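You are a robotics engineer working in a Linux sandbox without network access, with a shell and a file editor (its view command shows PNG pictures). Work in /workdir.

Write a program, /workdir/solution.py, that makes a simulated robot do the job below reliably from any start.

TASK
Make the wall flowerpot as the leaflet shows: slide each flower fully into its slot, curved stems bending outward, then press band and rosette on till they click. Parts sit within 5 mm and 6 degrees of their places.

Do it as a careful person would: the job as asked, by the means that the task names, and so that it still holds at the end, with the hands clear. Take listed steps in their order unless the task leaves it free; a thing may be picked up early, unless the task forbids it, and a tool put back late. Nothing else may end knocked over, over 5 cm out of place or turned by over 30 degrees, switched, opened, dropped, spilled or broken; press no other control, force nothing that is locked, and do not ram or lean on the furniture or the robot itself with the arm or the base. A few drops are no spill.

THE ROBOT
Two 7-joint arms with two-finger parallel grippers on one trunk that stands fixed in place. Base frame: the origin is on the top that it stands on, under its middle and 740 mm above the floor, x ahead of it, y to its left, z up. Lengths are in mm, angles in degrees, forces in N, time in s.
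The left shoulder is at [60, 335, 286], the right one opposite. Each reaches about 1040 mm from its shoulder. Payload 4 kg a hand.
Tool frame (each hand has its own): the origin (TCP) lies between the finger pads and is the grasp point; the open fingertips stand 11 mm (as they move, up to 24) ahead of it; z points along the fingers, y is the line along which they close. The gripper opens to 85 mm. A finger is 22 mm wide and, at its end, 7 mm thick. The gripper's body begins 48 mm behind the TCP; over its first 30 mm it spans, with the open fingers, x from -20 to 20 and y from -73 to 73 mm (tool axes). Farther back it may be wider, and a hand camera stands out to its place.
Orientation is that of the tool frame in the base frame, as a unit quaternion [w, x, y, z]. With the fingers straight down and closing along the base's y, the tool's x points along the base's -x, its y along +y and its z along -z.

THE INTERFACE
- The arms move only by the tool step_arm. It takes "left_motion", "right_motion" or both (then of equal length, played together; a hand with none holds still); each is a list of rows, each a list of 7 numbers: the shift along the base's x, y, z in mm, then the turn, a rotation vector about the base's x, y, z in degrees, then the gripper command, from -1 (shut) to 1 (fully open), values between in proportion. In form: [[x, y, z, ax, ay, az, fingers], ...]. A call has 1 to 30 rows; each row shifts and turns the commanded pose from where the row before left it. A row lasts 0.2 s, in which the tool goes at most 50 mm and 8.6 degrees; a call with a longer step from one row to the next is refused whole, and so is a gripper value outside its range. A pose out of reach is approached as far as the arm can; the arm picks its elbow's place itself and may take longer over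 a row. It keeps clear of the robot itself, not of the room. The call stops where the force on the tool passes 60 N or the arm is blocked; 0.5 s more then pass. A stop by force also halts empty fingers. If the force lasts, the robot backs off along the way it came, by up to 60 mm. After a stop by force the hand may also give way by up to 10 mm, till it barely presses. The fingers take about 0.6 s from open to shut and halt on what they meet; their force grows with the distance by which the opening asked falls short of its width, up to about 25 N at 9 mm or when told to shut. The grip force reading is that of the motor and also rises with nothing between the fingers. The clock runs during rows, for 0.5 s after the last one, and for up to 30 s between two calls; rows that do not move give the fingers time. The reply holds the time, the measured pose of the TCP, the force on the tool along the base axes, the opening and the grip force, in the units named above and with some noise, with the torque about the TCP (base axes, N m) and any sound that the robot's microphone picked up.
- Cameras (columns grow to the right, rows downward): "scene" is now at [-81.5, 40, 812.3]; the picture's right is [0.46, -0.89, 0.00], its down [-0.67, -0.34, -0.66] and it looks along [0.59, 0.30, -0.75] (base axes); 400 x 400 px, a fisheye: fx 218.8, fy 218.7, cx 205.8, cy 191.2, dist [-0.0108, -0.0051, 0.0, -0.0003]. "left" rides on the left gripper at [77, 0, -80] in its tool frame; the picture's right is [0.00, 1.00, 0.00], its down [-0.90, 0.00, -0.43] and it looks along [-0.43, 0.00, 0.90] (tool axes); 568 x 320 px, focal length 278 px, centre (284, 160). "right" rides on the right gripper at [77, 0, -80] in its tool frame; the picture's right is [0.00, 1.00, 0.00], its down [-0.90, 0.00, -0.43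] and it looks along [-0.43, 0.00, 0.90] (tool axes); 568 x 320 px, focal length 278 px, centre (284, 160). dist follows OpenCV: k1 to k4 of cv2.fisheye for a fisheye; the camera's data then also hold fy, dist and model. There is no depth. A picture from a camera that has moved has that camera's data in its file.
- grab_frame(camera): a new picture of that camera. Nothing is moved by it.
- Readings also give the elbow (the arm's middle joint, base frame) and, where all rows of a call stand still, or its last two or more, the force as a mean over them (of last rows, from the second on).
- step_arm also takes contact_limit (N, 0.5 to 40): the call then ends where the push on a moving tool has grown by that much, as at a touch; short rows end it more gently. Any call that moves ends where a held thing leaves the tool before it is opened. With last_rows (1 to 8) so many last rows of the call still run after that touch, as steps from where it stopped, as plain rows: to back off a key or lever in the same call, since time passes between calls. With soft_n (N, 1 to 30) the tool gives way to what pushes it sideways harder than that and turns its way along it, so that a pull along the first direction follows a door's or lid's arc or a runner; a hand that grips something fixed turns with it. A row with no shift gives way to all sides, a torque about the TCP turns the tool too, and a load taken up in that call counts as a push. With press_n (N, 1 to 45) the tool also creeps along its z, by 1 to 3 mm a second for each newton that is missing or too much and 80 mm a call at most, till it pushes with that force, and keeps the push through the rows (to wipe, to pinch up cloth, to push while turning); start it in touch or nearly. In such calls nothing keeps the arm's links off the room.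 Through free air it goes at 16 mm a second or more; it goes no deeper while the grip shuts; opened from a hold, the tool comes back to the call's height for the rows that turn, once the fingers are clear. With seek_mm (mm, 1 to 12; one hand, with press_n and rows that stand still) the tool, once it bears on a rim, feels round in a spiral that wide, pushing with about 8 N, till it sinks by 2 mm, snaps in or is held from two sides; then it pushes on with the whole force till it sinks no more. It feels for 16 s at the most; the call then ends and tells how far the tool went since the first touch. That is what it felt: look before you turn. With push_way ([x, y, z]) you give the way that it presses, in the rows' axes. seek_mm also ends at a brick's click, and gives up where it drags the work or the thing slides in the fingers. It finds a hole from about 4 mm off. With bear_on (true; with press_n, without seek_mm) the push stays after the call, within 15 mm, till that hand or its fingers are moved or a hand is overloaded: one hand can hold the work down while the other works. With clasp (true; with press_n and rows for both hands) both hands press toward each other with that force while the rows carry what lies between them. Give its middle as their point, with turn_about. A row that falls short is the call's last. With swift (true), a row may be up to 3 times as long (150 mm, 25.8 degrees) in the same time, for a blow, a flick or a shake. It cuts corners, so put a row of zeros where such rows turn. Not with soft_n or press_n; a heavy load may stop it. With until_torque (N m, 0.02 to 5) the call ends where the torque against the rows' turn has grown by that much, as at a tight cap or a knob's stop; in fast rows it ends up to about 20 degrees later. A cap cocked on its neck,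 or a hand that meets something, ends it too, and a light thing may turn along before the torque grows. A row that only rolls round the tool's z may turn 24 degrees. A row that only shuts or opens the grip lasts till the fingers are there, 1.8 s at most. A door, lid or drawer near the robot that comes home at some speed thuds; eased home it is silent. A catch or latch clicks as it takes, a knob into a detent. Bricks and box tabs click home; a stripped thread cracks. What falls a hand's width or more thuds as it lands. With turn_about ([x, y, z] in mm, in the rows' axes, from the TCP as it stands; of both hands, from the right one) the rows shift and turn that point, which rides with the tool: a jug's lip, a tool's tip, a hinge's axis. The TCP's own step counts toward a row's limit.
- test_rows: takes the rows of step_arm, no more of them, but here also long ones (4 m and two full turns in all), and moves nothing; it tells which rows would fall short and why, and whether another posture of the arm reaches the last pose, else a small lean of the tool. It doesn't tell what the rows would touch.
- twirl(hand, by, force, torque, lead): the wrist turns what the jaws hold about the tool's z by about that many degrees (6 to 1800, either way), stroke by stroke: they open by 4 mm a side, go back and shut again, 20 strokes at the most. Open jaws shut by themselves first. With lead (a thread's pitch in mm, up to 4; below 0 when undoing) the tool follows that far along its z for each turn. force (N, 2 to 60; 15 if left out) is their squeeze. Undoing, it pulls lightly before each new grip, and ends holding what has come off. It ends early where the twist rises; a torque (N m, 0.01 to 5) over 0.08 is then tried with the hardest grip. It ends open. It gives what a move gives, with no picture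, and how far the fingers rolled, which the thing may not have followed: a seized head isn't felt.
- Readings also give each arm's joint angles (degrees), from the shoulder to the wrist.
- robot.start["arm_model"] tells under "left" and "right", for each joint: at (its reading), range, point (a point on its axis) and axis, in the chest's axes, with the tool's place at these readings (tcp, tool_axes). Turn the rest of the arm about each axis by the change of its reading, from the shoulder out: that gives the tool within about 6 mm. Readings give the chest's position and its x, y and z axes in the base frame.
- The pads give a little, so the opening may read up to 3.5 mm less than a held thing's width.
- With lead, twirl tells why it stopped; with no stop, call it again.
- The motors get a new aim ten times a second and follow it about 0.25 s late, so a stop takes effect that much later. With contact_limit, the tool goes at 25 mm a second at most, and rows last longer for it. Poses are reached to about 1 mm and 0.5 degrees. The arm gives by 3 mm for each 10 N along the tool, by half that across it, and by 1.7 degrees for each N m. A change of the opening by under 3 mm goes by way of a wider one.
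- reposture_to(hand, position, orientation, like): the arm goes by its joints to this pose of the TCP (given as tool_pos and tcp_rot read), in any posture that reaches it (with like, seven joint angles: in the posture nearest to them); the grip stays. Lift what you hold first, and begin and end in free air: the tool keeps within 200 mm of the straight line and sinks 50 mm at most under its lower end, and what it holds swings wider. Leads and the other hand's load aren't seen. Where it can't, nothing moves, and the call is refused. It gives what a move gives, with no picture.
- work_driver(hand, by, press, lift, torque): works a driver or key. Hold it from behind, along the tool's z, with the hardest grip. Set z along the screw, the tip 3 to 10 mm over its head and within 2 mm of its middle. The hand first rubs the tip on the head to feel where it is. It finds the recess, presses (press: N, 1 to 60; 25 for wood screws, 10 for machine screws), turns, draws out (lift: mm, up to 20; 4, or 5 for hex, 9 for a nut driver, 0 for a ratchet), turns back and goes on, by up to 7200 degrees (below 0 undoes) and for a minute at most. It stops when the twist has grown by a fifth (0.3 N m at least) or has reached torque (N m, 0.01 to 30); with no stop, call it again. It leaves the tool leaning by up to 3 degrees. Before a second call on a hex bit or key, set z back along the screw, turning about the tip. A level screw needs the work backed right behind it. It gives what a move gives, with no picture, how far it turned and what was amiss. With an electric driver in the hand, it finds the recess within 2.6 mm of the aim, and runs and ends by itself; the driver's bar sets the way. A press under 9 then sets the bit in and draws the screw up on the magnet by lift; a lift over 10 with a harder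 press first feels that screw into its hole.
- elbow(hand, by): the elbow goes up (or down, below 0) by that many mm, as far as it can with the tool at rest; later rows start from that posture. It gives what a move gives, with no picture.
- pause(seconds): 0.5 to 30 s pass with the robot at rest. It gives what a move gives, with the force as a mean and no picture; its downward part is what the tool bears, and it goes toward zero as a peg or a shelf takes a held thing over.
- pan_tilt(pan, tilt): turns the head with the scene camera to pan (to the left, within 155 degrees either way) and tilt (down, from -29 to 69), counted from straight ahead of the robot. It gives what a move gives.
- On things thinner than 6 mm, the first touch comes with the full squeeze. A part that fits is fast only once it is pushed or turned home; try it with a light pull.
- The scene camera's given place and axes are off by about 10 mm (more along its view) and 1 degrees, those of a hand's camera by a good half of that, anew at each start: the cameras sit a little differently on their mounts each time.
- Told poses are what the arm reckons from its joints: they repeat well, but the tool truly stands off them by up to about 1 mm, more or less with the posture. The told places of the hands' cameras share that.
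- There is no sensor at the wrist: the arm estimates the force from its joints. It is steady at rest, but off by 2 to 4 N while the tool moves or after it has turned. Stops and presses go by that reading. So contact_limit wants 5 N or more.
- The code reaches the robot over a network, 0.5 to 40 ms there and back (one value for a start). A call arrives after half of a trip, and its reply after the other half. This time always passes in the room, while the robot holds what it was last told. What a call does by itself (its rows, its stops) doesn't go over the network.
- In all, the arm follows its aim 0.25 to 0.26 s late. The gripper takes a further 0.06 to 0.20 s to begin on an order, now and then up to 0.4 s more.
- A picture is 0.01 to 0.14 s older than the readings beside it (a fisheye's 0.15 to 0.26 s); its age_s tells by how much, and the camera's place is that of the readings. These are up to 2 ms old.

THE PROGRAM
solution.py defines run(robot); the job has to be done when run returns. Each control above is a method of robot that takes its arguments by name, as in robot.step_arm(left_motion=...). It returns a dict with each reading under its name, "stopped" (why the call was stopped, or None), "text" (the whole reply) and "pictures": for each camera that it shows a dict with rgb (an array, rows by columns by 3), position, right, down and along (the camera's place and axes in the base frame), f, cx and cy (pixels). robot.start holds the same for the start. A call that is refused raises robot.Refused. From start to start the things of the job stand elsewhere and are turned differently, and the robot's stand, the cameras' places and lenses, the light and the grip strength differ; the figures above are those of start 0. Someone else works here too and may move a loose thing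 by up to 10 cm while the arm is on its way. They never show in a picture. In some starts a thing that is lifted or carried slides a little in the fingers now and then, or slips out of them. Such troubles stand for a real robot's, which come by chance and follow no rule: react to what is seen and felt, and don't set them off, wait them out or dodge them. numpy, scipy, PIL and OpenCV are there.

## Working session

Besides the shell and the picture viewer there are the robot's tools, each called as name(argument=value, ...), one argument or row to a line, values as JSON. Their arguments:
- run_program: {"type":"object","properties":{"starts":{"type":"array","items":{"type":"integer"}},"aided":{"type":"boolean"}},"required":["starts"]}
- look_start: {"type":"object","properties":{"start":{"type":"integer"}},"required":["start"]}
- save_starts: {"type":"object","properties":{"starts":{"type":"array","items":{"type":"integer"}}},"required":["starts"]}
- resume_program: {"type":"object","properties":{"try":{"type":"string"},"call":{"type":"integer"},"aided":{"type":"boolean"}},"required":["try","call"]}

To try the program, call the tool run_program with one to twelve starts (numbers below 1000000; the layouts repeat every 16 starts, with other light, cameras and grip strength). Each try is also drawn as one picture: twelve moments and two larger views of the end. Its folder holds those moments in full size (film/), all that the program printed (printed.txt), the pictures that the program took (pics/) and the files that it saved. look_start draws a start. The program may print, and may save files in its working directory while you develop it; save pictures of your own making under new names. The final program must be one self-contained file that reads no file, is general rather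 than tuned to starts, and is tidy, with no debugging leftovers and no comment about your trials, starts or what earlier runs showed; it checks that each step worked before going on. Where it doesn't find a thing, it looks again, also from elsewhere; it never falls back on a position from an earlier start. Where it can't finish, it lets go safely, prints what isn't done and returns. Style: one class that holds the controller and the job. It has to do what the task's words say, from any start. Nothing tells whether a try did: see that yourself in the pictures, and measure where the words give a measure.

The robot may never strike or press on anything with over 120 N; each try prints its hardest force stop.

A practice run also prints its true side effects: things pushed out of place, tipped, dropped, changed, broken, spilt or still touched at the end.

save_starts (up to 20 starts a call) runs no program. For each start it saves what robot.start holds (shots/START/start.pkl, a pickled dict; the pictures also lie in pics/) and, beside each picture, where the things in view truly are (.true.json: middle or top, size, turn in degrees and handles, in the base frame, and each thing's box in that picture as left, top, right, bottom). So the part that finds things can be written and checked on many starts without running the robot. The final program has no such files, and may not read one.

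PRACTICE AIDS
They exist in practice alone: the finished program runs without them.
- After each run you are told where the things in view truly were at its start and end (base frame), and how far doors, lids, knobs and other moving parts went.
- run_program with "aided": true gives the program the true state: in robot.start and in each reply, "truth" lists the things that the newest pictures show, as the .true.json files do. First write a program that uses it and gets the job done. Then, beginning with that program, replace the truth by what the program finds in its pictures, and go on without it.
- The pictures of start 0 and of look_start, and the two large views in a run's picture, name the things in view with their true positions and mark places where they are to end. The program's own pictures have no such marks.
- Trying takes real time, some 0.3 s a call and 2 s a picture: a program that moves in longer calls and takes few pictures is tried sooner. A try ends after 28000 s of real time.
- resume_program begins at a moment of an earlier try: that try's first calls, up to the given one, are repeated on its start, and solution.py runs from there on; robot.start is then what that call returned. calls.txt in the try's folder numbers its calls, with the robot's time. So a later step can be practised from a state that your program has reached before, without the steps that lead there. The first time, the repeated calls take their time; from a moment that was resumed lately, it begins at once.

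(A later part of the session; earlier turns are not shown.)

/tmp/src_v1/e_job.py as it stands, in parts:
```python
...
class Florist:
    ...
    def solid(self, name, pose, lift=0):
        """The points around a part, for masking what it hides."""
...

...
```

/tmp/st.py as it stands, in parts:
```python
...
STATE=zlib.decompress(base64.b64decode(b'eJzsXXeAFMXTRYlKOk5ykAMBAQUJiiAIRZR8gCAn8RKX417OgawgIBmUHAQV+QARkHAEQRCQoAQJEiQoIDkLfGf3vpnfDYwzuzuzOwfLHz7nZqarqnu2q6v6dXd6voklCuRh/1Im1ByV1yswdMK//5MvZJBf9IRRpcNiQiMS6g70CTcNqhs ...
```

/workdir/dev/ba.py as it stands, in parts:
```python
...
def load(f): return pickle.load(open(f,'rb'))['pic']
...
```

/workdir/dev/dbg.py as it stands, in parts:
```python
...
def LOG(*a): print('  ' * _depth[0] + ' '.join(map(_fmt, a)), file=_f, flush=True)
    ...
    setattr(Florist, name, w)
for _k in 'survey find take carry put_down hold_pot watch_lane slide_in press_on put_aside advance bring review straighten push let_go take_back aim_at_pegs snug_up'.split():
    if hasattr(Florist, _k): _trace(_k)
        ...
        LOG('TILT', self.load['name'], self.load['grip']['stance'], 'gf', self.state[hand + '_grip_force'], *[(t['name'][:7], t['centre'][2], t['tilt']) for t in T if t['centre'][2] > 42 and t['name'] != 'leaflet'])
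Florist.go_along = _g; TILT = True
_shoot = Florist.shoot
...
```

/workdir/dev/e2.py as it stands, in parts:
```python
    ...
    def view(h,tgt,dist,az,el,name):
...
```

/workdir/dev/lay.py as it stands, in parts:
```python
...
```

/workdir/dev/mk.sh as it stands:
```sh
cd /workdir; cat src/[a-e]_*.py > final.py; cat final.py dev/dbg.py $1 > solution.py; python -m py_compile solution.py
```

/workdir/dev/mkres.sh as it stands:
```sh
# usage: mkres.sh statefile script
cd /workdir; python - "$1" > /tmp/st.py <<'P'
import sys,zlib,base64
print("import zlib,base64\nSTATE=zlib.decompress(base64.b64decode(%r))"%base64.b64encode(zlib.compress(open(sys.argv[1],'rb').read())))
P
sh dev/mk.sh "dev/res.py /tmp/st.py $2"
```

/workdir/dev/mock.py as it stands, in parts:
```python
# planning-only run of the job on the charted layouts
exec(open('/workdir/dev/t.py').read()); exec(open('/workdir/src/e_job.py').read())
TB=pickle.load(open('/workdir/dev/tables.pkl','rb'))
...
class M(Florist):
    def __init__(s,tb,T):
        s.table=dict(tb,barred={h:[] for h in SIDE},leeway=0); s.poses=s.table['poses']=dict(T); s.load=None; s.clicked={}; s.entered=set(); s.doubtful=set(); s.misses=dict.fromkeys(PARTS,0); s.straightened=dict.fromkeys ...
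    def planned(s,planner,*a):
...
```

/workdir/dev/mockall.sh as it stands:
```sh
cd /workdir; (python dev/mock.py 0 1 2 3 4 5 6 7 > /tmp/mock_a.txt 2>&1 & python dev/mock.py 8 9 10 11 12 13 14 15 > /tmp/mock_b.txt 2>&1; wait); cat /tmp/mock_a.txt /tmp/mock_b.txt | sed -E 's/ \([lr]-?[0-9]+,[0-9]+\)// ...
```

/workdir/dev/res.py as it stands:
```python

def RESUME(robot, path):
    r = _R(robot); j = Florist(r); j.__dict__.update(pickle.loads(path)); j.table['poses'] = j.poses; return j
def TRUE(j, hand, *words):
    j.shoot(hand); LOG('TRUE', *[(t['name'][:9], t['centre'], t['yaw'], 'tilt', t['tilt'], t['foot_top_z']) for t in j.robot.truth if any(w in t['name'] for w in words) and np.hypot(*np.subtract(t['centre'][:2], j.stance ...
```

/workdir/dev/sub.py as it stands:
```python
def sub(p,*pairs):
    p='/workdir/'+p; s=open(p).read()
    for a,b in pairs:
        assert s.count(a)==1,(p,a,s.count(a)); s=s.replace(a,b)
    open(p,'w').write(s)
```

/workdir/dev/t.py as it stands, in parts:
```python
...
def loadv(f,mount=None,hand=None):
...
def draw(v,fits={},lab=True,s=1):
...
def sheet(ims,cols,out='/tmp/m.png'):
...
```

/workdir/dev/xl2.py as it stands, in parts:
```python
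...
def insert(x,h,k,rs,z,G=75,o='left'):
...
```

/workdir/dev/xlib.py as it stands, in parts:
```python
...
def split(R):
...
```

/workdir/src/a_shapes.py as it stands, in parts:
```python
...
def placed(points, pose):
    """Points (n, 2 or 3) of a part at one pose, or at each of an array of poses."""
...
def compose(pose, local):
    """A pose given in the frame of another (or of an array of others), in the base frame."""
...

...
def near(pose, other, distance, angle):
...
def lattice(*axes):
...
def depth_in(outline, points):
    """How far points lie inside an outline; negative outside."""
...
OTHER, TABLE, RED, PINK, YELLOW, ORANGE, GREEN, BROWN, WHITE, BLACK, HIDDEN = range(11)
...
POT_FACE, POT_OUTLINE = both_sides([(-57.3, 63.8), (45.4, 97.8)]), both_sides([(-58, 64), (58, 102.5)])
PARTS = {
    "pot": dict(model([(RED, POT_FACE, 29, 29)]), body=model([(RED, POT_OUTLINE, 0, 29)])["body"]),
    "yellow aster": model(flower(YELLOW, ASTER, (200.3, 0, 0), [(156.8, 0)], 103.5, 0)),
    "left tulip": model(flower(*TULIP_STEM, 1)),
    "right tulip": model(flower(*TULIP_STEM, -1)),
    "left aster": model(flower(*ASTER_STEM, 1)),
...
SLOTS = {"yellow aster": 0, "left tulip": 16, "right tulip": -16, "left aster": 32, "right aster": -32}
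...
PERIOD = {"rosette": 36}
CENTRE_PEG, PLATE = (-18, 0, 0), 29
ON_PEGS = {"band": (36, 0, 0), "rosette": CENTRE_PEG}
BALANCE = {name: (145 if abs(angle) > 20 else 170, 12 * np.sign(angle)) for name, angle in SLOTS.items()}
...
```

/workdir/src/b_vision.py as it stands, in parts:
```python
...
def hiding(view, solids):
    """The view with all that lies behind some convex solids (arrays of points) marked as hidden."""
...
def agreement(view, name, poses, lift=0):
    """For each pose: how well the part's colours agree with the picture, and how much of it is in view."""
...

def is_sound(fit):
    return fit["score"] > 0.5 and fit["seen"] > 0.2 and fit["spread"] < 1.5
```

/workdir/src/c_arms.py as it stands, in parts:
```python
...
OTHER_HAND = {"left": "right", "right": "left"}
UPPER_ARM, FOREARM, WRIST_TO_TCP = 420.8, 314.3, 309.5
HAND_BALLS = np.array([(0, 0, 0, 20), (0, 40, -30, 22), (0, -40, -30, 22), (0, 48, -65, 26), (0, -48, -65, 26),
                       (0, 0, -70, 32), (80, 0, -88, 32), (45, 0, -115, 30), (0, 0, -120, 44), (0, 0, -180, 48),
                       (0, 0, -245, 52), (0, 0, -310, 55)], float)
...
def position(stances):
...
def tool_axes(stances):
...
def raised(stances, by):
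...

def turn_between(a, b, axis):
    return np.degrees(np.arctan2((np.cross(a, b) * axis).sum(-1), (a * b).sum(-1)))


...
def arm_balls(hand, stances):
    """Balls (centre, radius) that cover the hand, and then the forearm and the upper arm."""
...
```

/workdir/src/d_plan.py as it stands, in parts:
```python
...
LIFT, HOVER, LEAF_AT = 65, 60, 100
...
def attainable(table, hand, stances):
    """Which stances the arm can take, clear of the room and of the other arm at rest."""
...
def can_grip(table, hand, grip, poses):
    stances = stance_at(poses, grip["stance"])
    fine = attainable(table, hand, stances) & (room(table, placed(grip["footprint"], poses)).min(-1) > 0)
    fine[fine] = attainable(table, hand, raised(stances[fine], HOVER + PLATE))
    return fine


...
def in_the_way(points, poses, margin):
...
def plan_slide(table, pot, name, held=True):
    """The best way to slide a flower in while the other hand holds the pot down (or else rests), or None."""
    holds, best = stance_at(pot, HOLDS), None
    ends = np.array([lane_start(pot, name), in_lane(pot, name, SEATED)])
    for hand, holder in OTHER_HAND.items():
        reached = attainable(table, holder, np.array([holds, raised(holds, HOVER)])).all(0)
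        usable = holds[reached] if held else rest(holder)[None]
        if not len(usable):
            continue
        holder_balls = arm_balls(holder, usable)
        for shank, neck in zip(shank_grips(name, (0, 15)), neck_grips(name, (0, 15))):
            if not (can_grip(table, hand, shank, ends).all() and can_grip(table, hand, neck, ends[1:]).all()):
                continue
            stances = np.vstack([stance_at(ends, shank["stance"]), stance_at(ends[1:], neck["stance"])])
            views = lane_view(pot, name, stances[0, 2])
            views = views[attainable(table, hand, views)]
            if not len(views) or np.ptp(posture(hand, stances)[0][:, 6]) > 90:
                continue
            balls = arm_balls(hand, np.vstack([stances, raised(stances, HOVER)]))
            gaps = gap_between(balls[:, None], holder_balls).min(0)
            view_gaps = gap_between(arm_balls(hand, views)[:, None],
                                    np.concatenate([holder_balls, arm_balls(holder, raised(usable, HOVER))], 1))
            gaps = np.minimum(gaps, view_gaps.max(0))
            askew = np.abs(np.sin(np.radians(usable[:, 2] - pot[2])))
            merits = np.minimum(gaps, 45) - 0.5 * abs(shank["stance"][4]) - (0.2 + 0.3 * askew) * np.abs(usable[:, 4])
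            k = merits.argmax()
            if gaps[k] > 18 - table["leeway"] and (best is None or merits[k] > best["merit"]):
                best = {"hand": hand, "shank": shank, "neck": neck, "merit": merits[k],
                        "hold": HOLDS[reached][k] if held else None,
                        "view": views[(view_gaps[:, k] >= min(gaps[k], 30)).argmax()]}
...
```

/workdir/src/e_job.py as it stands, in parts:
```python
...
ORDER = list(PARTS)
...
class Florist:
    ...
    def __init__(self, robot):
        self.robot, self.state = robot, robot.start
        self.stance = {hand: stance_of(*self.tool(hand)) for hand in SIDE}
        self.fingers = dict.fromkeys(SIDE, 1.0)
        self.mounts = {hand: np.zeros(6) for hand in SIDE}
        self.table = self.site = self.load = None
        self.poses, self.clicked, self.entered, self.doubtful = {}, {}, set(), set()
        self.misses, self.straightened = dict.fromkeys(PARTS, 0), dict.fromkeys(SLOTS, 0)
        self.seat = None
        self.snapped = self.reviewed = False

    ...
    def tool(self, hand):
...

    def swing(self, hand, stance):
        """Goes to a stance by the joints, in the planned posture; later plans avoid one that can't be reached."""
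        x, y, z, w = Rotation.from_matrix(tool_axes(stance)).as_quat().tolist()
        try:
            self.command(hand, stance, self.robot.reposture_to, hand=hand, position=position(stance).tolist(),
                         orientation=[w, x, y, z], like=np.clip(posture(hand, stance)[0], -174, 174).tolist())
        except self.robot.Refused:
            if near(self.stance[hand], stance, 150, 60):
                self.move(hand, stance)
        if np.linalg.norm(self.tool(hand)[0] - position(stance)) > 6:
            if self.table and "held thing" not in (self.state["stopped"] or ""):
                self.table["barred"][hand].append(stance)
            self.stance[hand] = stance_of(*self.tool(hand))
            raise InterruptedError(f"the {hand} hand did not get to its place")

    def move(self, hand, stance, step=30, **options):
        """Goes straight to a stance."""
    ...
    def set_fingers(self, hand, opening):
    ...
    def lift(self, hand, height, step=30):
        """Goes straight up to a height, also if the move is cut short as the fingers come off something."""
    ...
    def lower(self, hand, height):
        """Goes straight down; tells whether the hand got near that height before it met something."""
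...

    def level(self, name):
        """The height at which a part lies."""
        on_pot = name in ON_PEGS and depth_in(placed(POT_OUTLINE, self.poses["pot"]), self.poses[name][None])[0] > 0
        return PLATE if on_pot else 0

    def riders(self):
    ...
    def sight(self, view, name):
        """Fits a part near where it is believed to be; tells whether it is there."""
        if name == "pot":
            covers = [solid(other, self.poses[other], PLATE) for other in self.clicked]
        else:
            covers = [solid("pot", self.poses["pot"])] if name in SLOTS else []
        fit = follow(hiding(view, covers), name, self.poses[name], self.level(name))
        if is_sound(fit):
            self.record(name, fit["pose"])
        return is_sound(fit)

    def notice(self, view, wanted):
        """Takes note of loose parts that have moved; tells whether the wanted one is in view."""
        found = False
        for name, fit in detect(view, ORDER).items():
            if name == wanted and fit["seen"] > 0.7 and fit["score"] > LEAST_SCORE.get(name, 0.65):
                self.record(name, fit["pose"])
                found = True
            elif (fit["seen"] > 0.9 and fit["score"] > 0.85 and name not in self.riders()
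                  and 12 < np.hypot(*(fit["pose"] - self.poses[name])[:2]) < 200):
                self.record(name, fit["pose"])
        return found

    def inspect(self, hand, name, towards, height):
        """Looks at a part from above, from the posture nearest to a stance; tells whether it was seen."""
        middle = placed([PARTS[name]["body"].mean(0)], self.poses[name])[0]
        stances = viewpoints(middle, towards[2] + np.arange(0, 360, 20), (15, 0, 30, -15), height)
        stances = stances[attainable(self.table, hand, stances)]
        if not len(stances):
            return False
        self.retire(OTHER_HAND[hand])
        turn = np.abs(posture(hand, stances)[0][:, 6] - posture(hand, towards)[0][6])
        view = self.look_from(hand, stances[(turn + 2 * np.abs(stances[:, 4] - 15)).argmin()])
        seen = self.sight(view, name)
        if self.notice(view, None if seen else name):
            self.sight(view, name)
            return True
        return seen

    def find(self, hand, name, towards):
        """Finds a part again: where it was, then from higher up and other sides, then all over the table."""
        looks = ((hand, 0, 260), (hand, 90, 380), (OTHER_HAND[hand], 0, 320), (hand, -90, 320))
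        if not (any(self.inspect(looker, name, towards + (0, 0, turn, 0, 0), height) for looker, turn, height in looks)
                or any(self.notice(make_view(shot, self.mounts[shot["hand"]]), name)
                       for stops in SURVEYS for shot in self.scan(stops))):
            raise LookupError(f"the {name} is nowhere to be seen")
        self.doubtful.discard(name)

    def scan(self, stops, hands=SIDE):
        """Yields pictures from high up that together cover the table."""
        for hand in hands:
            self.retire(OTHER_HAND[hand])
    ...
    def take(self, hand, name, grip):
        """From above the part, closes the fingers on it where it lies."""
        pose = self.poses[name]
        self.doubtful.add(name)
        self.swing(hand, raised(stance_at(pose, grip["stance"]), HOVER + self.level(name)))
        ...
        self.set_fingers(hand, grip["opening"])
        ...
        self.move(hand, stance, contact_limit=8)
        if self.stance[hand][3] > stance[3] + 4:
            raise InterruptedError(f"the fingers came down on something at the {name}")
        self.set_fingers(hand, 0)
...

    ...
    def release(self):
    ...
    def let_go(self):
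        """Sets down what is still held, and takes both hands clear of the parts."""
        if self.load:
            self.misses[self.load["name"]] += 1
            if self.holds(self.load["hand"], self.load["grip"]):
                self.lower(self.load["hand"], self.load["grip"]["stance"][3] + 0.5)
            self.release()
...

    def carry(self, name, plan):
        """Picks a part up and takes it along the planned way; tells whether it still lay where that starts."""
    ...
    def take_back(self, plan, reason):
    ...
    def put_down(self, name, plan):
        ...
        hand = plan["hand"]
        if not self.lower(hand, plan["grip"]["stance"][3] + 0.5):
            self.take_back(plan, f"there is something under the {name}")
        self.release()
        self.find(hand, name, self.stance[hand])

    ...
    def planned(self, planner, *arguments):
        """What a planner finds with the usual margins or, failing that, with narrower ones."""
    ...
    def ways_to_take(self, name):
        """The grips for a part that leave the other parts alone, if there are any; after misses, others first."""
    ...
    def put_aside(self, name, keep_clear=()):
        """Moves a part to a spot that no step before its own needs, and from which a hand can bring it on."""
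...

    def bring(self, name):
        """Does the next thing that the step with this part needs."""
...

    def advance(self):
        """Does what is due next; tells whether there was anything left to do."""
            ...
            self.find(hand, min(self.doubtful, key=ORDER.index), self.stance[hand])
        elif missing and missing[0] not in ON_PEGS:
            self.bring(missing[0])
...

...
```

```bash
cd /workdir && grep -A1 "@call" runs/030_start29/log.txt | grep -B1 "> bring" | grep -v "^--" | paste - - | tr -s ' ' | tail -8; cat > dev/drop.py <<'E'
def run(robot):
  try:
    j=RESUME(robot,STATE); name=DROP[0]
    target=compose(j.poses['pot'],DROP[1])
    plan=j.planned(plan_carry,name,j.poses[name],target,j.ways_to_take(name)); hand=plan['hand']
    assert j.carry(name,plan)
    j.set_fingers(hand,60); j.set_fingers(hand,0); TRUE(j,hand,'stem','band','rosette','pot')
    j.let_go()
    for _ in range(DROP[2]):
        try:
            if not j.advance(): break
        except InterruptedError: j.let_go()
  except Exception: LOG(traceback.format_exc())
E
cat > dev/mkdrop.sh <<'E'
echo "DROP=$2" > /tmp/dr.py; sh /workdir/dev/mkres.sh $1 "/tmp/dr.py dev/drop.py"
E
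```

```text
 @call 202	 > bring right tulip
 @call 241	 > bring left aster
 @call 259	 > bring left aster
 @call 298	 > bring right aster
 @call 319	 > bring right aster
 @call 362	 > bring left aster
 @call 407	 > bring band
 @call 435	 > bring rosette
```

```bash
cd /workdir && sh dev/mkdrop.sh runs/030_start29/state298.pkl "('right aster',(-90,-60,20),6)"
```

```text
(no output)
```

resume_program(
  try="030_start29",
  call=298,
  aided=true,
)

```text
start 29: the program ran to its end; ended at 590 s after 0 calls; force stops 0; side effects: none; picture: runs/033_start29/film.png
truly, at the start (base frame, mm): slotted flowerpot middle [298.0, 605.0, 19.0], turned -10.0 degrees; aster stem middle [273.0, 753.0, 11.0], turned 78.0 degrees; tulip stem middle [284.0, 252.0, 11.0], turned 95.0 degrees; aster stem middle [323.0, 1015.0, 11.0], turned 98.0 degrees; tulip stem middle [239.0, 886.0, 11.0], turned 77.0 degrees; aster stem middle [242.0, 397.0, 11.0], turned 105.0 degrees; scalloped rim band middle [379.0, 103.0, 6.0], turned 116.0 degrees; foam rosette middle [387.0, 384.0, 8.0], turned 112.0 degrees; folded white t-shirt middle [301.0, -125.0, 30.0], turned 91.0 degrees; folded blue t-shirt middle [306.0, -119.0, 10.0], turned 89.0 degrees
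truly, at the end (base frame, mm): slotted flowerpot middle [204.0, 524.0, 19.0], turned -13.0 degrees; aster stem middle [104.0, 616.0, 11.0], turned 20.0 degrees; tulip stem middle [162.0, 651.0, 11.0], turned 1.0 degrees; aster stem middle [242.0, 397.0, 11.0], turned 105.0 degrees; scalloped rim band middle [379.0, 103.0, 6.0], turned 116.0 degrees; foam rosette middle [387.0, 384.0, 8.0], turned 112.0 degrees; leaflet middle [-63.0, 638.0, 133.0], turned 109.0 degrees
```

```bash
cd /workdir && tail -3 runs/033_start29/log.txt | cut -c1-200; python - <<'E'
import sys; sys.path.insert(0,'/workdir/dev')
from sub import sub
sub('dev/drop.py',("""    target=compose(j.poses['pot'],DROP[1])
    plan=j.planned(plan_carry,name,j.poses[name],target,j.ways_to_take(name)); hand=plan['hand']
""","""    for d in (0,15,-15,30,-30,45,-45,60,-60,90,-90):
        target=compose(compose(j.poses['pot'],np.add(DROP[1],(0,0,d))),(-np.array(BALANCE.get(name,(0,0)))).tolist()+[0])
        plan=j.planned(plan_carry,name,j.poses[name],target,j.ways_to_take(name))
        if plan: break
    hand=plan['hand']
"""))
E
sh dev/mkdrop.sh runs/030_start29/state298.pkl "('right aster',(30,-40,-20),7)"
```

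```text
                                                                                    ~~~~^^^^^^^^
TypeError: 'NoneType' object is not subscriptable
```

resume_program(
  try="030_start29",
  call=298,
  aided=true,
)

```text
start 29: the program ran to its end; ended at 711 s after 53 calls; force stops 0; side effects: none; picture: runs/034_start29/film.png
truly, at the start (base frame, mm): slotted flowerpot middle [298.0, 605.0, 19.0], turned -10.0 degrees; aster stem middle [273.0, 753.0, 11.0], turned 78.0 degrees; tulip stem middle [284.0, 252.0, 11.0], turned 95.0 degrees; aster stem middle [323.0, 1015.0, 11.0], turned 98.0 degrees; tulip stem middle [239.0, 886.0, 11.0], turned 77.0 degrees; aster stem middle [242.0, 397.0, 11.0], turned 105.0 degrees; scalloped rim band middle [379.0, 103.0, 6.0], turned 116.0 degrees; foam rosette middle [387.0, 384.0, 8.0], turned 112.0 degrees; folded white t-shirt middle [301.0, -125.0, 30.0], turned 91.0 degrees; folded blue t-shirt middle [306.0, -119.0, 10.0], turned 89.0 degrees
truly, at the end (base frame, mm): slotted flowerpot middle [204.0, 524.0, 19.0], turned -13.0 degrees; aster stem middle [104.0, 616.0, 11.0], turned 20.0 degrees; tulip stem middle [162.0, 651.0, 11.0], turned 1.0 degrees; aster stem middle [234.0, 649.0, 11.0], turned -14.0 degrees; tulip stem middle [301.0, 616.0, 11.0], turned -30.0 degrees; aster stem middle [215.0, 494.0, 40.0], turned -83.0 degrees; scalloped rim band middle [379.0, 103.0, 6.0], turned 116.0 degrees; foam rosette middle [387.0, 384.0, 8.0], turned 112.0 degrees; leaflet middle [-63.0, 638.0, 133.0], turned 109.0 degrees; folded blue t-shirt middle [302.0, -134.0, 10.0], turned 83.0 degrees; folded white t-shirt middle [270.0, -178.0, 21.0], turned 69.0 degrees
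```

```bash
cd /workdir && grep -E "fit|TRUE|SETBACK|> bring|> find|> carry|STOP|heard|Error" runs/034_start29/log.txt | sed -E 's/^ +//' | cut -c1-230 | head -30; python - <<'E'
import pickle,glob
for run in ('030_start29','034_start29'):
  last=None
  for f in sorted(glob.glob(f'/workdir/runs/{run}/p[0-9]*.pkl')):
    for t in pickle.load(open(f,'rb'))['truth'] or []:
        if 'white t-shirt' in t['name'] and t['centre']!=last: last=t['centre']; print(run,f[-8:],last,t['yaw'])
E
python - <<'E'
exec(open('/workdir/dev/t.py').read())
fs=sorted(glob.glob('/workdir/runs/034_start29/p[0-9]*.pkl'))
sheet([draw(loadv(f),lab=False) for f in fs[3:7]],2)
E
```

```text
> carry right aster {hand=left grip={stance=[139.5 -6.4 -23.0 28.9 -20.0]} goal=[104.3 527.0 12.3]}
> find left right aster [215.9 369.7 171.6 93.9 -20.0]
fit right aster {pose=[352.4 398.1 -165.2] score=0.95 seen=1.00 spread=0.50} moved [0.2 0.5 0.3] lift 0.00
fit right aster {pose=[351.8 397.6 -165.3] score=0.93 seen=0.84 spread=0.37} moved [0.8 0.3 -0.1] lift 0.00
TRUE ('slotted f', [204.0, 524.0, 19.0], -13.0, 'tilt', 0, [0.0, 38.0]) ('aster ste', [104.0, 616.0, 11.0], 20.0, 'tilt', 0, [0.0, 22.0]) ('tulip ste', [162.0, 651.0, 11.0], 1.0, 'tilt', 0, [0.0, 22.0]) ('aster ste', [234.0, 649.0
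> find left right aster [241.9 550.5 349.3 93.9 -20.0]
fit right aster {pose=[93.4 498.3 10.0] score=0.17 seen=0.11 spread=0.84} moved [-16.7 -25.7 -2.4] lift 0.00
fit right aster {pose=[125.0 475.5 24.1] score=0.27 seen=0.17 spread=6.68} moved [9.2 -54.7 11.8] lift 0.00
fit right aster {pose=[130.0 470.7 24.3] score=0.29 seen=0.20 spread=inf} moved [13.1 -60.5 12.0] lift 0.00
SETBACK LookupError('the right aster is nowhere to be seen')
raise LookupError(f"the {name} is nowhere to be seen")
LookupError: the right aster is nowhere to be seen
030_start29 p008.pkl [301.0, -125.0, 30.0] 91.0
034_start29 p010.pkl [270.0, -178.0, 21.0] 69.0
```

View /tmp/m.png

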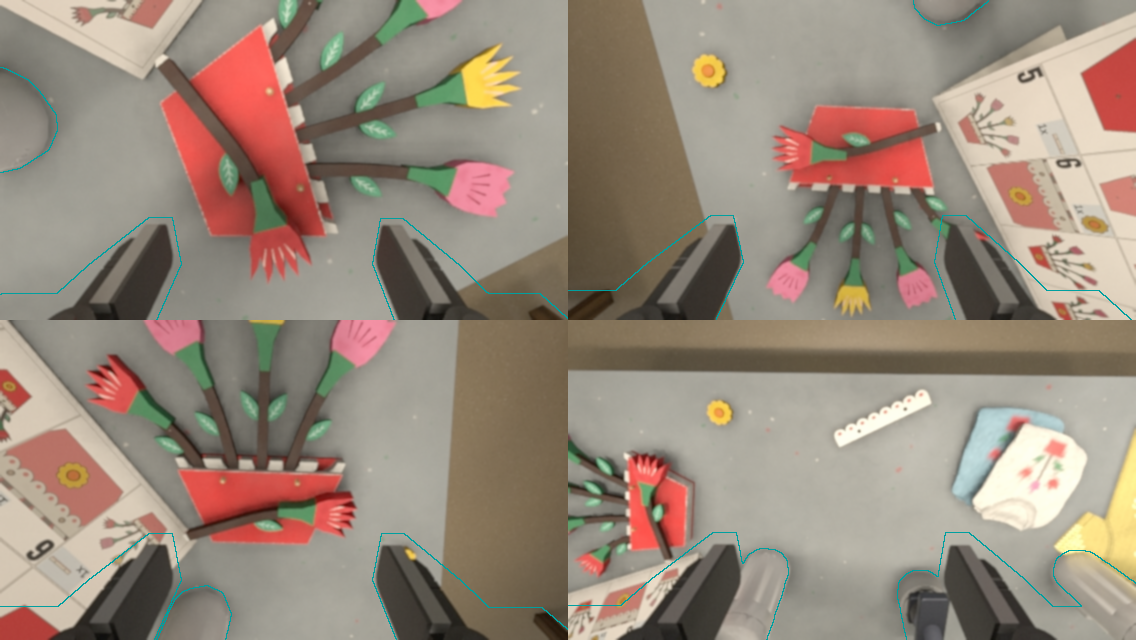

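```bash
cd /workdir && ls runs/030_start29/film runs/030_start29/pics | head -30 | tr '\n' ' '; python - <<'E'
import cv2,glob,numpy as np
fs=sorted(glob.glob('/workdir/runs/030_start29/film/*.png'))[:12]
ims=[cv2.imread(f) for f in fs]; print(ims[0].shape)
ims=[cv2.putText(cv2.resize(i[int(.55*i.shape[0]):,int(.45*i.shape[1]):],(300,250)),f.split('/')[-1],(3,15),0,.5,(0,255,255)) for i,f in zip(ims,fs)]
cv2.imwrite('/tmp/m.png',np.vstack([np.hstack(ims[k:k+4]) for k in (0,4,8)]))
E
python - <<'E'
import pickle,glob
for run in sorted(glob.glob('/workdir/runs/0[23]*')):
  last=None; out=[]
  for f in sorted(glob.glob(f'{run}/p[0-9]*.pkl')):
    try: T=pickle.load(open(f,'rb'))['truth'] or []
    except Exception: continue
    for t in T:
        if 'white t-shirt' in t['name'] and (last is None or max(abs(a-b) for a,b in zip(t['centre'],last))>2): last=t['centre']; out.append((f[-8:-4],last,t['yaw']))
  if len(out)>1: print(run[-12:],out)
E
```

```text
runs/030_start29/film: 00_0s.png 01_36s.png 02_80s.png 03_125s.png 04_181s.png 05_229s.png 06_328s.png 07_412s.png 08_571s.png 09_715s.png 10_935s.png 11_997s.png  runs/030_start29/pics: 000_left.json 000_left.png 000_right.json 000_right.png 000_scene.json 000_scene.png 005_left.json 005_left.png 008_left.json 008_left.png 010_left.json 010_left.png 013_left.json 013_left.png 016_left.json (400, 640, 3)
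/027_start13 [('p008', [301.0, -125.0, 30.0], 91.0), ('p031', [281.0, -160.0, 30.0], 76.0)]
```

View /tmp/m.png

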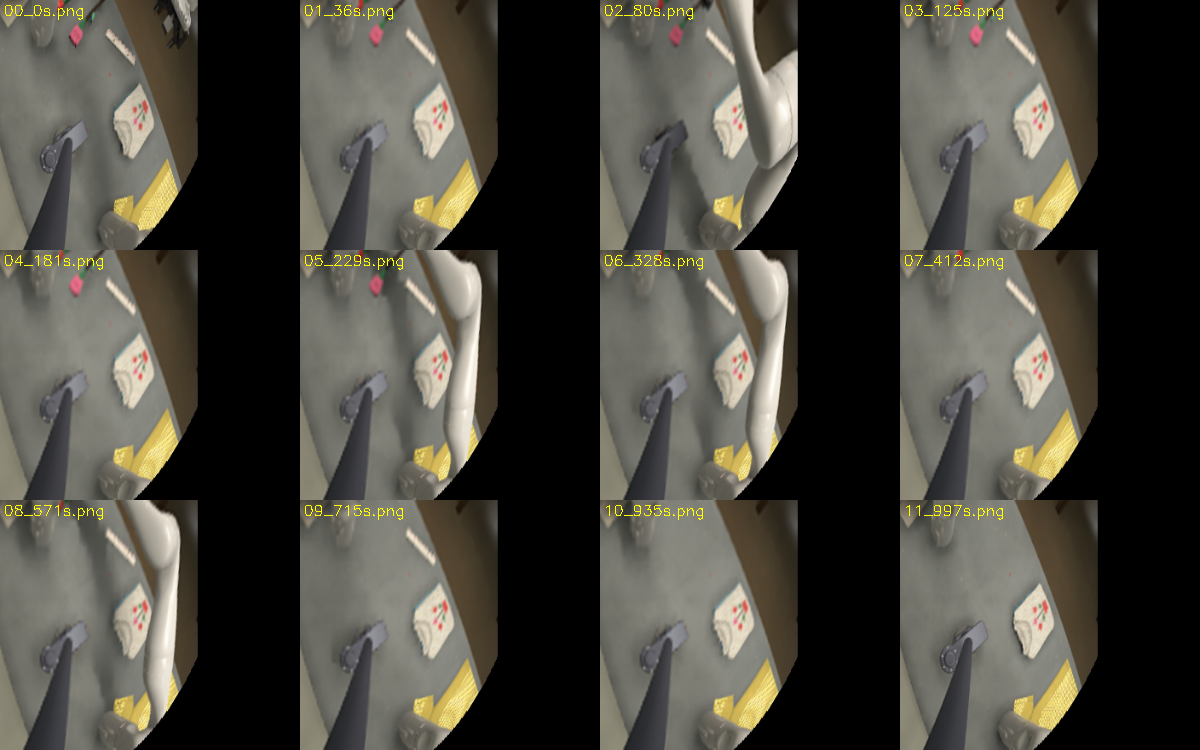

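```bash
cd /workdir && grep -E "^ *\. [0-9]+ (repo|step) r|pic p0(0[3-9]|1[01])" runs/034_start29/log.txt | sed -E 's/^ +//' | head -20 | cut -c1-120; echo; awk '/pic p008/{f=1} /pic p031/{f=0} f' runs/027_start13/log.txt | grep -E "^ *\. [0-9]+ (repo|step) r|> hold_pot" | sed -E 's/^ +//' | cut -c1-120; ls runs/027_start13/film; grep -n "pic p03[01]" -B1 runs/027_start13/log.txt | cut -c1-120; python - <<'E'
import cv2,glob,numpy as np
fs=sorted(glob.glob('/workdir/runs/027_start13/film/*.png'))[2:8]+sorted(glob.glob('/workdir/runs/034_start29/film/*.png'))[6:12]
ims=[cv2.imread(f) for f in fs]
ims=[cv2.putText(cv2.resize(i[int(.45*i.shape[0]):,int(.45*i.shape[1]):520],(200,190)),f.split('/')[-1],(3,15),0,.5,(0,255,255)) for i,f in zip(ims,fs)]
cv2.imwrite('/tmp/m.png',np.vstack([np.hstack(ims[k:k+6]) for k in (0,6)]))
E
```

```text
. 20 step r 613.60 [289.8, -690.1, 300.0] F [-0.1, 3.4, -1.6] op 84.70
pic p003 left
pic p004 left
pic p005 left
pic p006 left
pic p007 left
pic p008 left
. 34 repo r 668.60 [370.4, -480.3, 420.0] F [-1.5, 2.7, -0.4] op 84.70
pic p009 right
. 36 repo r 676.50 [370.5, -160.1, 419.7] F [-0.3, 3.9, -1.9] op 84.70
pic p010 right
. 38 repo r 679.90 [369.9, 160.2, 419.7] F [1.3, 2.0, 0.4] op 84.70
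pic p011 right
. 40 repo r 686.10 [289.7, -690.0, 299.9] F [0.8, 3.5, 1.0] op 84.70
. 48 repo r 704.80 [370.0, -640.1, 420.3] F [-2.0, 3.9, -0.5] op 84.70
. 50 repo r 708.00 [369.8, -319.5, 420.2] F [0.2, 2.8, -0.3] op 84.70
. 52 repo r 711.40 [369.9, 0.3, 419.8] F [0.2, 3.3, -0.7] op 84.70

. 21 repo r 76.00 [370.0, 159.9, 419.6] F [2.8, -2.2, -2.0] op 85.20
. 23 repo r 80.40 [253.6, 249.9, 197.3] F [3.5, -1.5, -4.7] op 85.20
. 25 repo r 84.30 [255.1, 248.6, 198.3] F [1.2, 0.8, -3.0] op 85.20
. 27 repo r 88.20 [256.9, 250.0, 198.1] F [0.9, -1.8, -2.7] op 85.20
. 29 repo r 91.80 [257.5, 251.4, 197.6] F [1.4, -2.1, 1.1] op 85.20
. 31 repo r 111.90 [289.7, -690.3, 299.9] F [2.1, -2.6, -1.9] op 85.20
> hold_pot right [-48.6 -8.9 220.0 55.1 35.0]
. 85 repo r 208.50 [200.3, 470.9, 114.8] F [2.3, -1.6, -1.8] op 85.20
. 87 step r 210.10 [200.9, 471.0, 114.9] F [-0.1, -2.1, -2.3] op 0.00
. 88 step r 211.00 [199.9, 471.1, 68.8] F [0.5, -2.7, -1.7] op 0.00
. 89 step r 213.30 [200.0, 471.3, 54.6] F [1.4, -0.3, 1.8] op 0.00 contact_limit=6
. 90 step r 215.00 [200.4, 472.7, 54.3] F [-0.1, -2.8, 12.3] op 0.00 press_n=12
. 119 step r 258.10 [199.4, 470.0, 101.8] F [1.1, 1.6, -0.5] op 0.00
. 120 repo r 264.60 [289.9, -690.2, 300.0] F [1.5, 0.5, -1.5] op 0.00
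00_0s.png
01_36s.png
02_80s.png
03_127s.png
04_163s.png
05_208s.png
06_295s.png
07_379s.png
08_471s.png
09_588s.png
10_805s.png
11_912s.png
193-        . 121 repo l 267.90 [310.1, 267.3, 195.3] F [-0.1, -0.9, -1.3] op 85.20
194:        pic p030 left
--
197-        . 123 repo l 270.10 [273.8, 267.7, 89.3] F [-0.1, -1.3, 0.4] op 85.20
198:        pic p031 left
```

View /tmp/m.png

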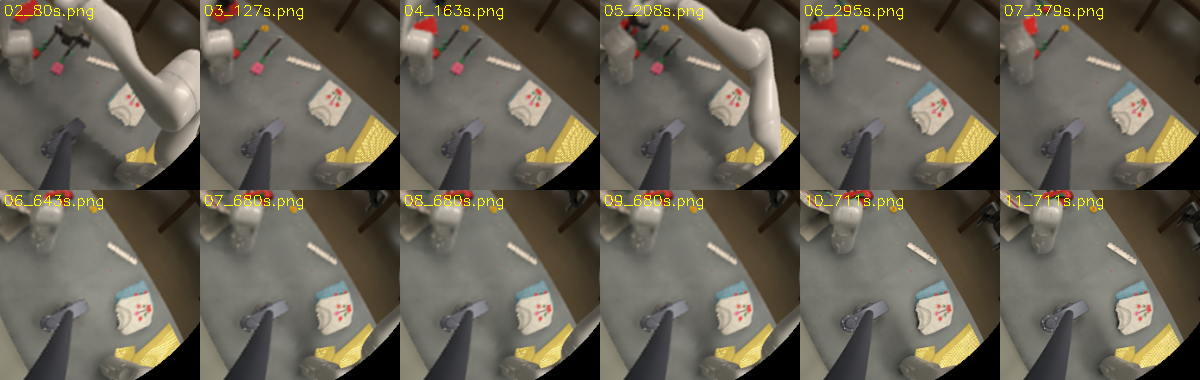

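```bash
cd /workdir && python - <<'E'
import sys; sys.path.insert(0,'/workdir/dev')
from sub import sub
sub('src/c_arms.py',
('''def turn_between(a, b, axis):''','''def aloft(stances):
    """The stances at a height from which a long swing, on which the hand may sink, passes over all things."""
    return np.maximum(stances, (-np.inf, -np.inf, -np.inf, AIRWAY, -np.inf))


def turn_between(a, b, axis):'''),
("UPPER_ARM, FOREARM, WRIST_TO_TCP = 420.8, 314.3, 309.5\n","UPPER_ARM, FOREARM, WRIST_TO_TCP = 420.8, 314.3, 309.5\nAIRWAY = 150\n"))
sub('src/d_plan.py',
("attainable(table, hand, raised(stances[fine], HOVER + PLATE))","attainable(table, hand, aloft(stances[fine]))"),
("np.array([holds, raised(holds, HOVER)])","np.array([holds, aloft(holds)])"),
("arm_balls(holder, raised(usable, HOVER))","arm_balls(holder, aloft(usable))"))
sub('src/b_vision.py',
('''def is_sound(fit):''','''def rummage(view, name, pose, others):
    """Roughly where a part lies that has fallen near a pose, maybe onto the others (name, pose, height)."""
    label = view["label"].copy()
    for other, place, height in others:
        within = hiding(view, [solid(other, place, height)])["label"] == HIDDEN
        label[within & np.isin(label, PARTS[other]["spots"][:, 3])] = HIDDEN
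    middle, shifts = PARTS[name]["body"].mean(0), np.arange(-120, 121, 10)
    x, y = placed([middle], pose)[0]
    tried = compose(lattice(x + shifts, y + shifts, np.arange(0, PERIOD.get(name, 360), 6)), (*-middle, 0))
    scores = [agreement(dict(view, label=label), name, batch, 15)[0] for batch in np.array_split(tried, 30)]
    return tried[np.concatenate(scores).argmax()]


def is_sound(fit):'''))
sub('src/e_job.py',
("self.poses, self.clicked, self.entered, self.doubtful = {}, {}, set(), set()",
 "self.poses, self.clicked = {}, {}\n        self.entered, self.doubtful, self.strays = set(), set(), set()"),
('''    def swing(self, hand, stance):
        """Goes to a stance by the joints, in the planned posture; later plans avoid one that can't be reached."""
        x, y, z, w = Rotation.from_matrix(tool_axes(stance)).as_quat().tolist()
''','''    def reposture(self, hand, stance):
        """Goes to a stance by the joints, in the planned posture; tells whether the hand got there."""
        x, y, z, w = Rotation.from_matrix(tool_axes(stance)).as_quat().tolist()
'''),
('''        if np.linalg.norm(self.tool(hand)[0] - position(stance)) > 6:
            if self.table and''','''        return np.linalg.norm(self.tool(hand)[0] - position(stance)) < 6

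    def swing(self, hand, stance):
        """Goes to a stance, high above the table if it is far; later plans avoid one that can't be reached."""
        via = stance
        if not near(self.stance[hand], stance, 160, 65):
            self.lift(hand, AIRWAY)
            via = aloft(stance)
        if not (self.reposture(hand, via) and (via[3] == stance[3] or self.move(hand, stance))):
            if self.table and'''),
('''    def level(self, name):
        """The height at which a part lies."""
        on_pot = name in ON_PEGS and depth_in(placed(POT_OUTLINE, self.poses["pot"]), self.poses[name][None])[0] > 0
        return PLATE if on_pot else 0
''','''    def touched_by(self, name):
        others = {other: pose for other, pose in self.poses.items() if other != name}
        return in_the_way(placed(PARTS[name]["body"], self.poses[name]), others, 5)

    def level(self, name):
        """About the height at which a part lies. A stray, one that left the fingers on its way, may lie on others."""
        if name not in self.strays:
            return PLATE if name in self.clicked else 0
        middle = placed([BALANCE.get(name, (0, 0))], self.poses[name])
        if name != "pot" and depth_in(placed(POT_OUTLINE, self.poses["pot"]), middle)[0] > 0:
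            return PLATE
        return 12 if self.touched_by(name) else 0
'''),
('''            covers = [solid("pot", self.poses["pot"])] if name in SLOTS else []
''','''            covers = [solid("pot", self.poses["pot"])] if name in SLOTS and name not in self.strays else []
'''),
('''    def notice(self, view, wanted):''','''    def sight_stray(self, view, name):
        """Fits a part that has come down anywhere near where it was last held; tells whether it is there."""
        last = self.poses[name]
        others = [(other, self.poses[other], self.level(other)) for other in ORDER if other != name]
        self.poses[name] = rummage(view, name, last, others)
        seen = self.sight(view, name) and self.sight(view, name)
        if not seen:
            self.poses[name] = last
        return seen

    def notice(self, view, wanted):'''),
('''        seen = self.sight(view, name)
        if self.notice''','''        seen = self.sight_stray(view, name) if name in self.strays else self.sight(view, name)
        if self.notice'''),
('''        self.doubtful.discard(name)

    def scan''','''        self.doubtful.discard(name)
        if not self.level(name):
            self.strays.discard(name)

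    def scan'''),
('''        if self.stance[hand][3] > stance[3] + 4:
''','''        if self.stance[hand][3] > stance[3] + 4 and name not in self.strays:
'''),
('''            self.misses[self.load["name"]] += 1
''','''            self.misses[self.load["name"]] += 1
            self.strays |= {self.load["name"]} - self.entered
'''),
('''        if not self.lower(hand, plan["grip"]["stance"][3] + 0.5):
            self.take_back(plan, f"there is something under the {name}")
        self.release()
''','''        if not self.lower(hand, plan["grip"]["stance"][3] + 0.5) and name not in self.strays:
            self.take_back(plan, f"there is something under the {name}")
        self.release()
'''),
('''    def bring(self, name):''','''    def lift_off(self, name):
        """Takes a stray part off those that it has fallen on."""
        below = self.touched_by(name)
        self.put_aside(name)
        self.doubtful.update(below)

    def bring(self, name):'''),
('''        elif missing and missing[0] not in ON_PEGS:''','''        elif self.strays:
            self.lift_off(min(self.strays))
        elif missing and missing[0] not in ON_PEGS:'''),
)
sub('dev/mock.py',("s.doubtful=set();","s.doubtful=set(); s.strays=set();"))
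sub('dev/dbg.py',("snug_up'","snug_up lift_off sight_stray'"),("TILT = True","TILT = False"))
E
sh dev/mockall.sh; sh dev/mkdrop.sh runs/030_start29/state298.pkl "('right aster',(30,-40,-20),7)"
```

```text
0 7+1s [355. 520. 120.] p/l P:rt/l ya/l lt/l rt/l P:la/l-20 la/l ra/l-20 b/l r/l
1 3+1s [295. 500. 105.] p/l12 P:la/l ya/l20 lt/l-20 rt/l la/l P:ra/r-20 ra/l20 b/l-20 r/l
2 5+1s [160. 200. -15.] P:r/l-20 p/r [carry5] ya/l-20 lt/l rt/l20 [carry5] la/l-20 ra/r b/l20 r/l-20
3 5+3s [ 310.  260. -120.] P:lt/l-20 P:ra/r-20 p/l P:b/l ya/l lt/l-20 P:rt/l20 rt/r20 la/l ra/r-20 b/l r/l
4 6+2s [310.   20.  112.5] p/l ya/l-20 lt/r rt/l-20S la/l-20 P:r/l ra/l b/l r/l
5 3+2s [205. 560. 105.] P:la/l p/l P:rt/l ya/l lt/l-20 rt/l la/l P:ra/r ra/l20 [carry5] b/l r/l20
6 5+3s [ 310.  260. -120.] P:lt/r P:ra/r-20 p/l P:b/l ya/l lt/r P:rt/l20 rt/r la/l ra/r-20 b/l r/l-20
7 10+2s [190.  520.   67.5] p/l12 P:la/l P:r/l ya/l lt/l-20 rt/l la/l ra/l-20 b/l r/l20
8 7+4s [ 340.  260. -120.] P:lt/r p/l P:b/l ya/l lt/r [carry10] rt/l20 la/l P:ra/l ra/r-20 b/r r/r20
9 7+2s [190.  500.   67.5] P:r/l p/l12 P:la/l ya/l lt/l-20 rt/l la/l ra/l20 P:b/r b/l20 r/l20
10 8+1s [190. 220.   0.] P:r/r20 p/r ya/l lt/l rt/l20 [carry5] la/l-20 ra/r b/r-20 r/r20
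11 3+2s [205.  540.   97.5] P:rt/l-20 P:la/l [carry5] p/l12 ya/l P:lt/r lt/l-20 rt/l-20 la/l [carry5] ra/l-20 b/l r/l20
12 8+2s [ 310.  240. -120.] p/l12 P:lt/l P:ra/r-20 ya/l lt/l P:rt/l20 rt/r-20 la/l-20 ra/r-20 b/l r/r-20
13 3+1s [190. 540.  75.] p/l12 P:la/l ya/l-20 lt/l-20 rt/l la/l ra/l-20 b/l r/l20
14 4+2s [190.  500.   67.5] p/l-12 P:rt/l [s_for10] [carry10] ya/l20 lt/l-20 P:la/l rt/l la/l ra/l-20 b/l20 r/l20
15 9+2s [355.  60. 120.] P:b/l p/l P:lt/l-20 P:ra/l-20 ya/l-20 lt/l-20 rt/l la/l-20 ra/l b/l r/l
```

resume_program(
  try="030_start29",
  call=298,
  aided=true,
)

```text
start 29: the program ran to its end; ended at 656 s after 48 calls; force stops 0; side effects: none; picture: runs/035_start29/film.png
truly, at the start (base frame, mm): slotted flowerpot middle [298.0, 605.0, 19.0], turned -10.0 degrees; aster stem middle [273.0, 753.0, 11.0], turned 78.0 degrees; tulip stem middle [284.0, 252.0, 11.0], turned 95.0 degrees; aster stem middle [323.0, 1015.0, 11.0], turned 98.0 degrees; tulip stem middle [239.0, 886.0, 11.0], turned 77.0 degrees; aster stem middle [242.0, 397.0, 11.0], turned 105.0 degrees; scalloped rim band middle [379.0, 103.0, 6.0], turned 116.0 degrees; foam rosette middle [387.0, 384.0, 8.0], turned 112.0 degrees; folded white t-shirt middle [301.0, -125.0, 30.0], turned 91.0 degrees; folded blue t-shirt middle [306.0, -119.0, 10.0], turned 89.0 degrees
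truly, at the end (base frame, mm): slotted flowerpot middle [204.0, 526.0, 19.0], turned -12.0 degrees; aster stem middle [104.0, 616.0, 11.0], turned 20.0 degrees; tulip stem middle [161.0, 652.0, 11.0], turned 1.0 degrees; aster stem middle [234.0, 649.0, 11.0], turned -14.0 degrees; tulip stem middle [301.0, 617.0, 11.0], turned -30.0 degrees; aster stem middle [192.0, 377.0, 11.0], turned -110.0 degrees; scalloped rim band middle [379.0, 103.0, 6.0], turned 116.0 degrees; foam rosette middle [387.0, 384.0, 8.0], turned 112.0 degrees; leaflet middle [-63.0, 638.0, 133.0], turned 109.0 degrees
```

```bash
cd /workdir && ls && ls runs | tail -20 && wc -l src/*.py && cat dev/mk.sh
```

```text
__pycache__
dev
final.py
pics
runs
shots
solution.py
src
start0
028_start26
029_start22
030_start17
030_start19
030_start21
030_start24
030_start25
030_start27
030_start28
030_start29
030_start30
030_start31
030_start38
030_start42
031_start27
032_start21
032_start27
033_start29
034_start29
035_start29
  199 src/a_shapes.py
  251 src/b_vision.py
  130 src/c_arms.py
  299 src/d_plan.py
  618 src/e_job.py
 1497 total
cd /workdir; cat src/[a-e]_*.py > final.py; cat final.py dev/dbg.py $1 > solution.py; python -m py_compile solution.py
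```

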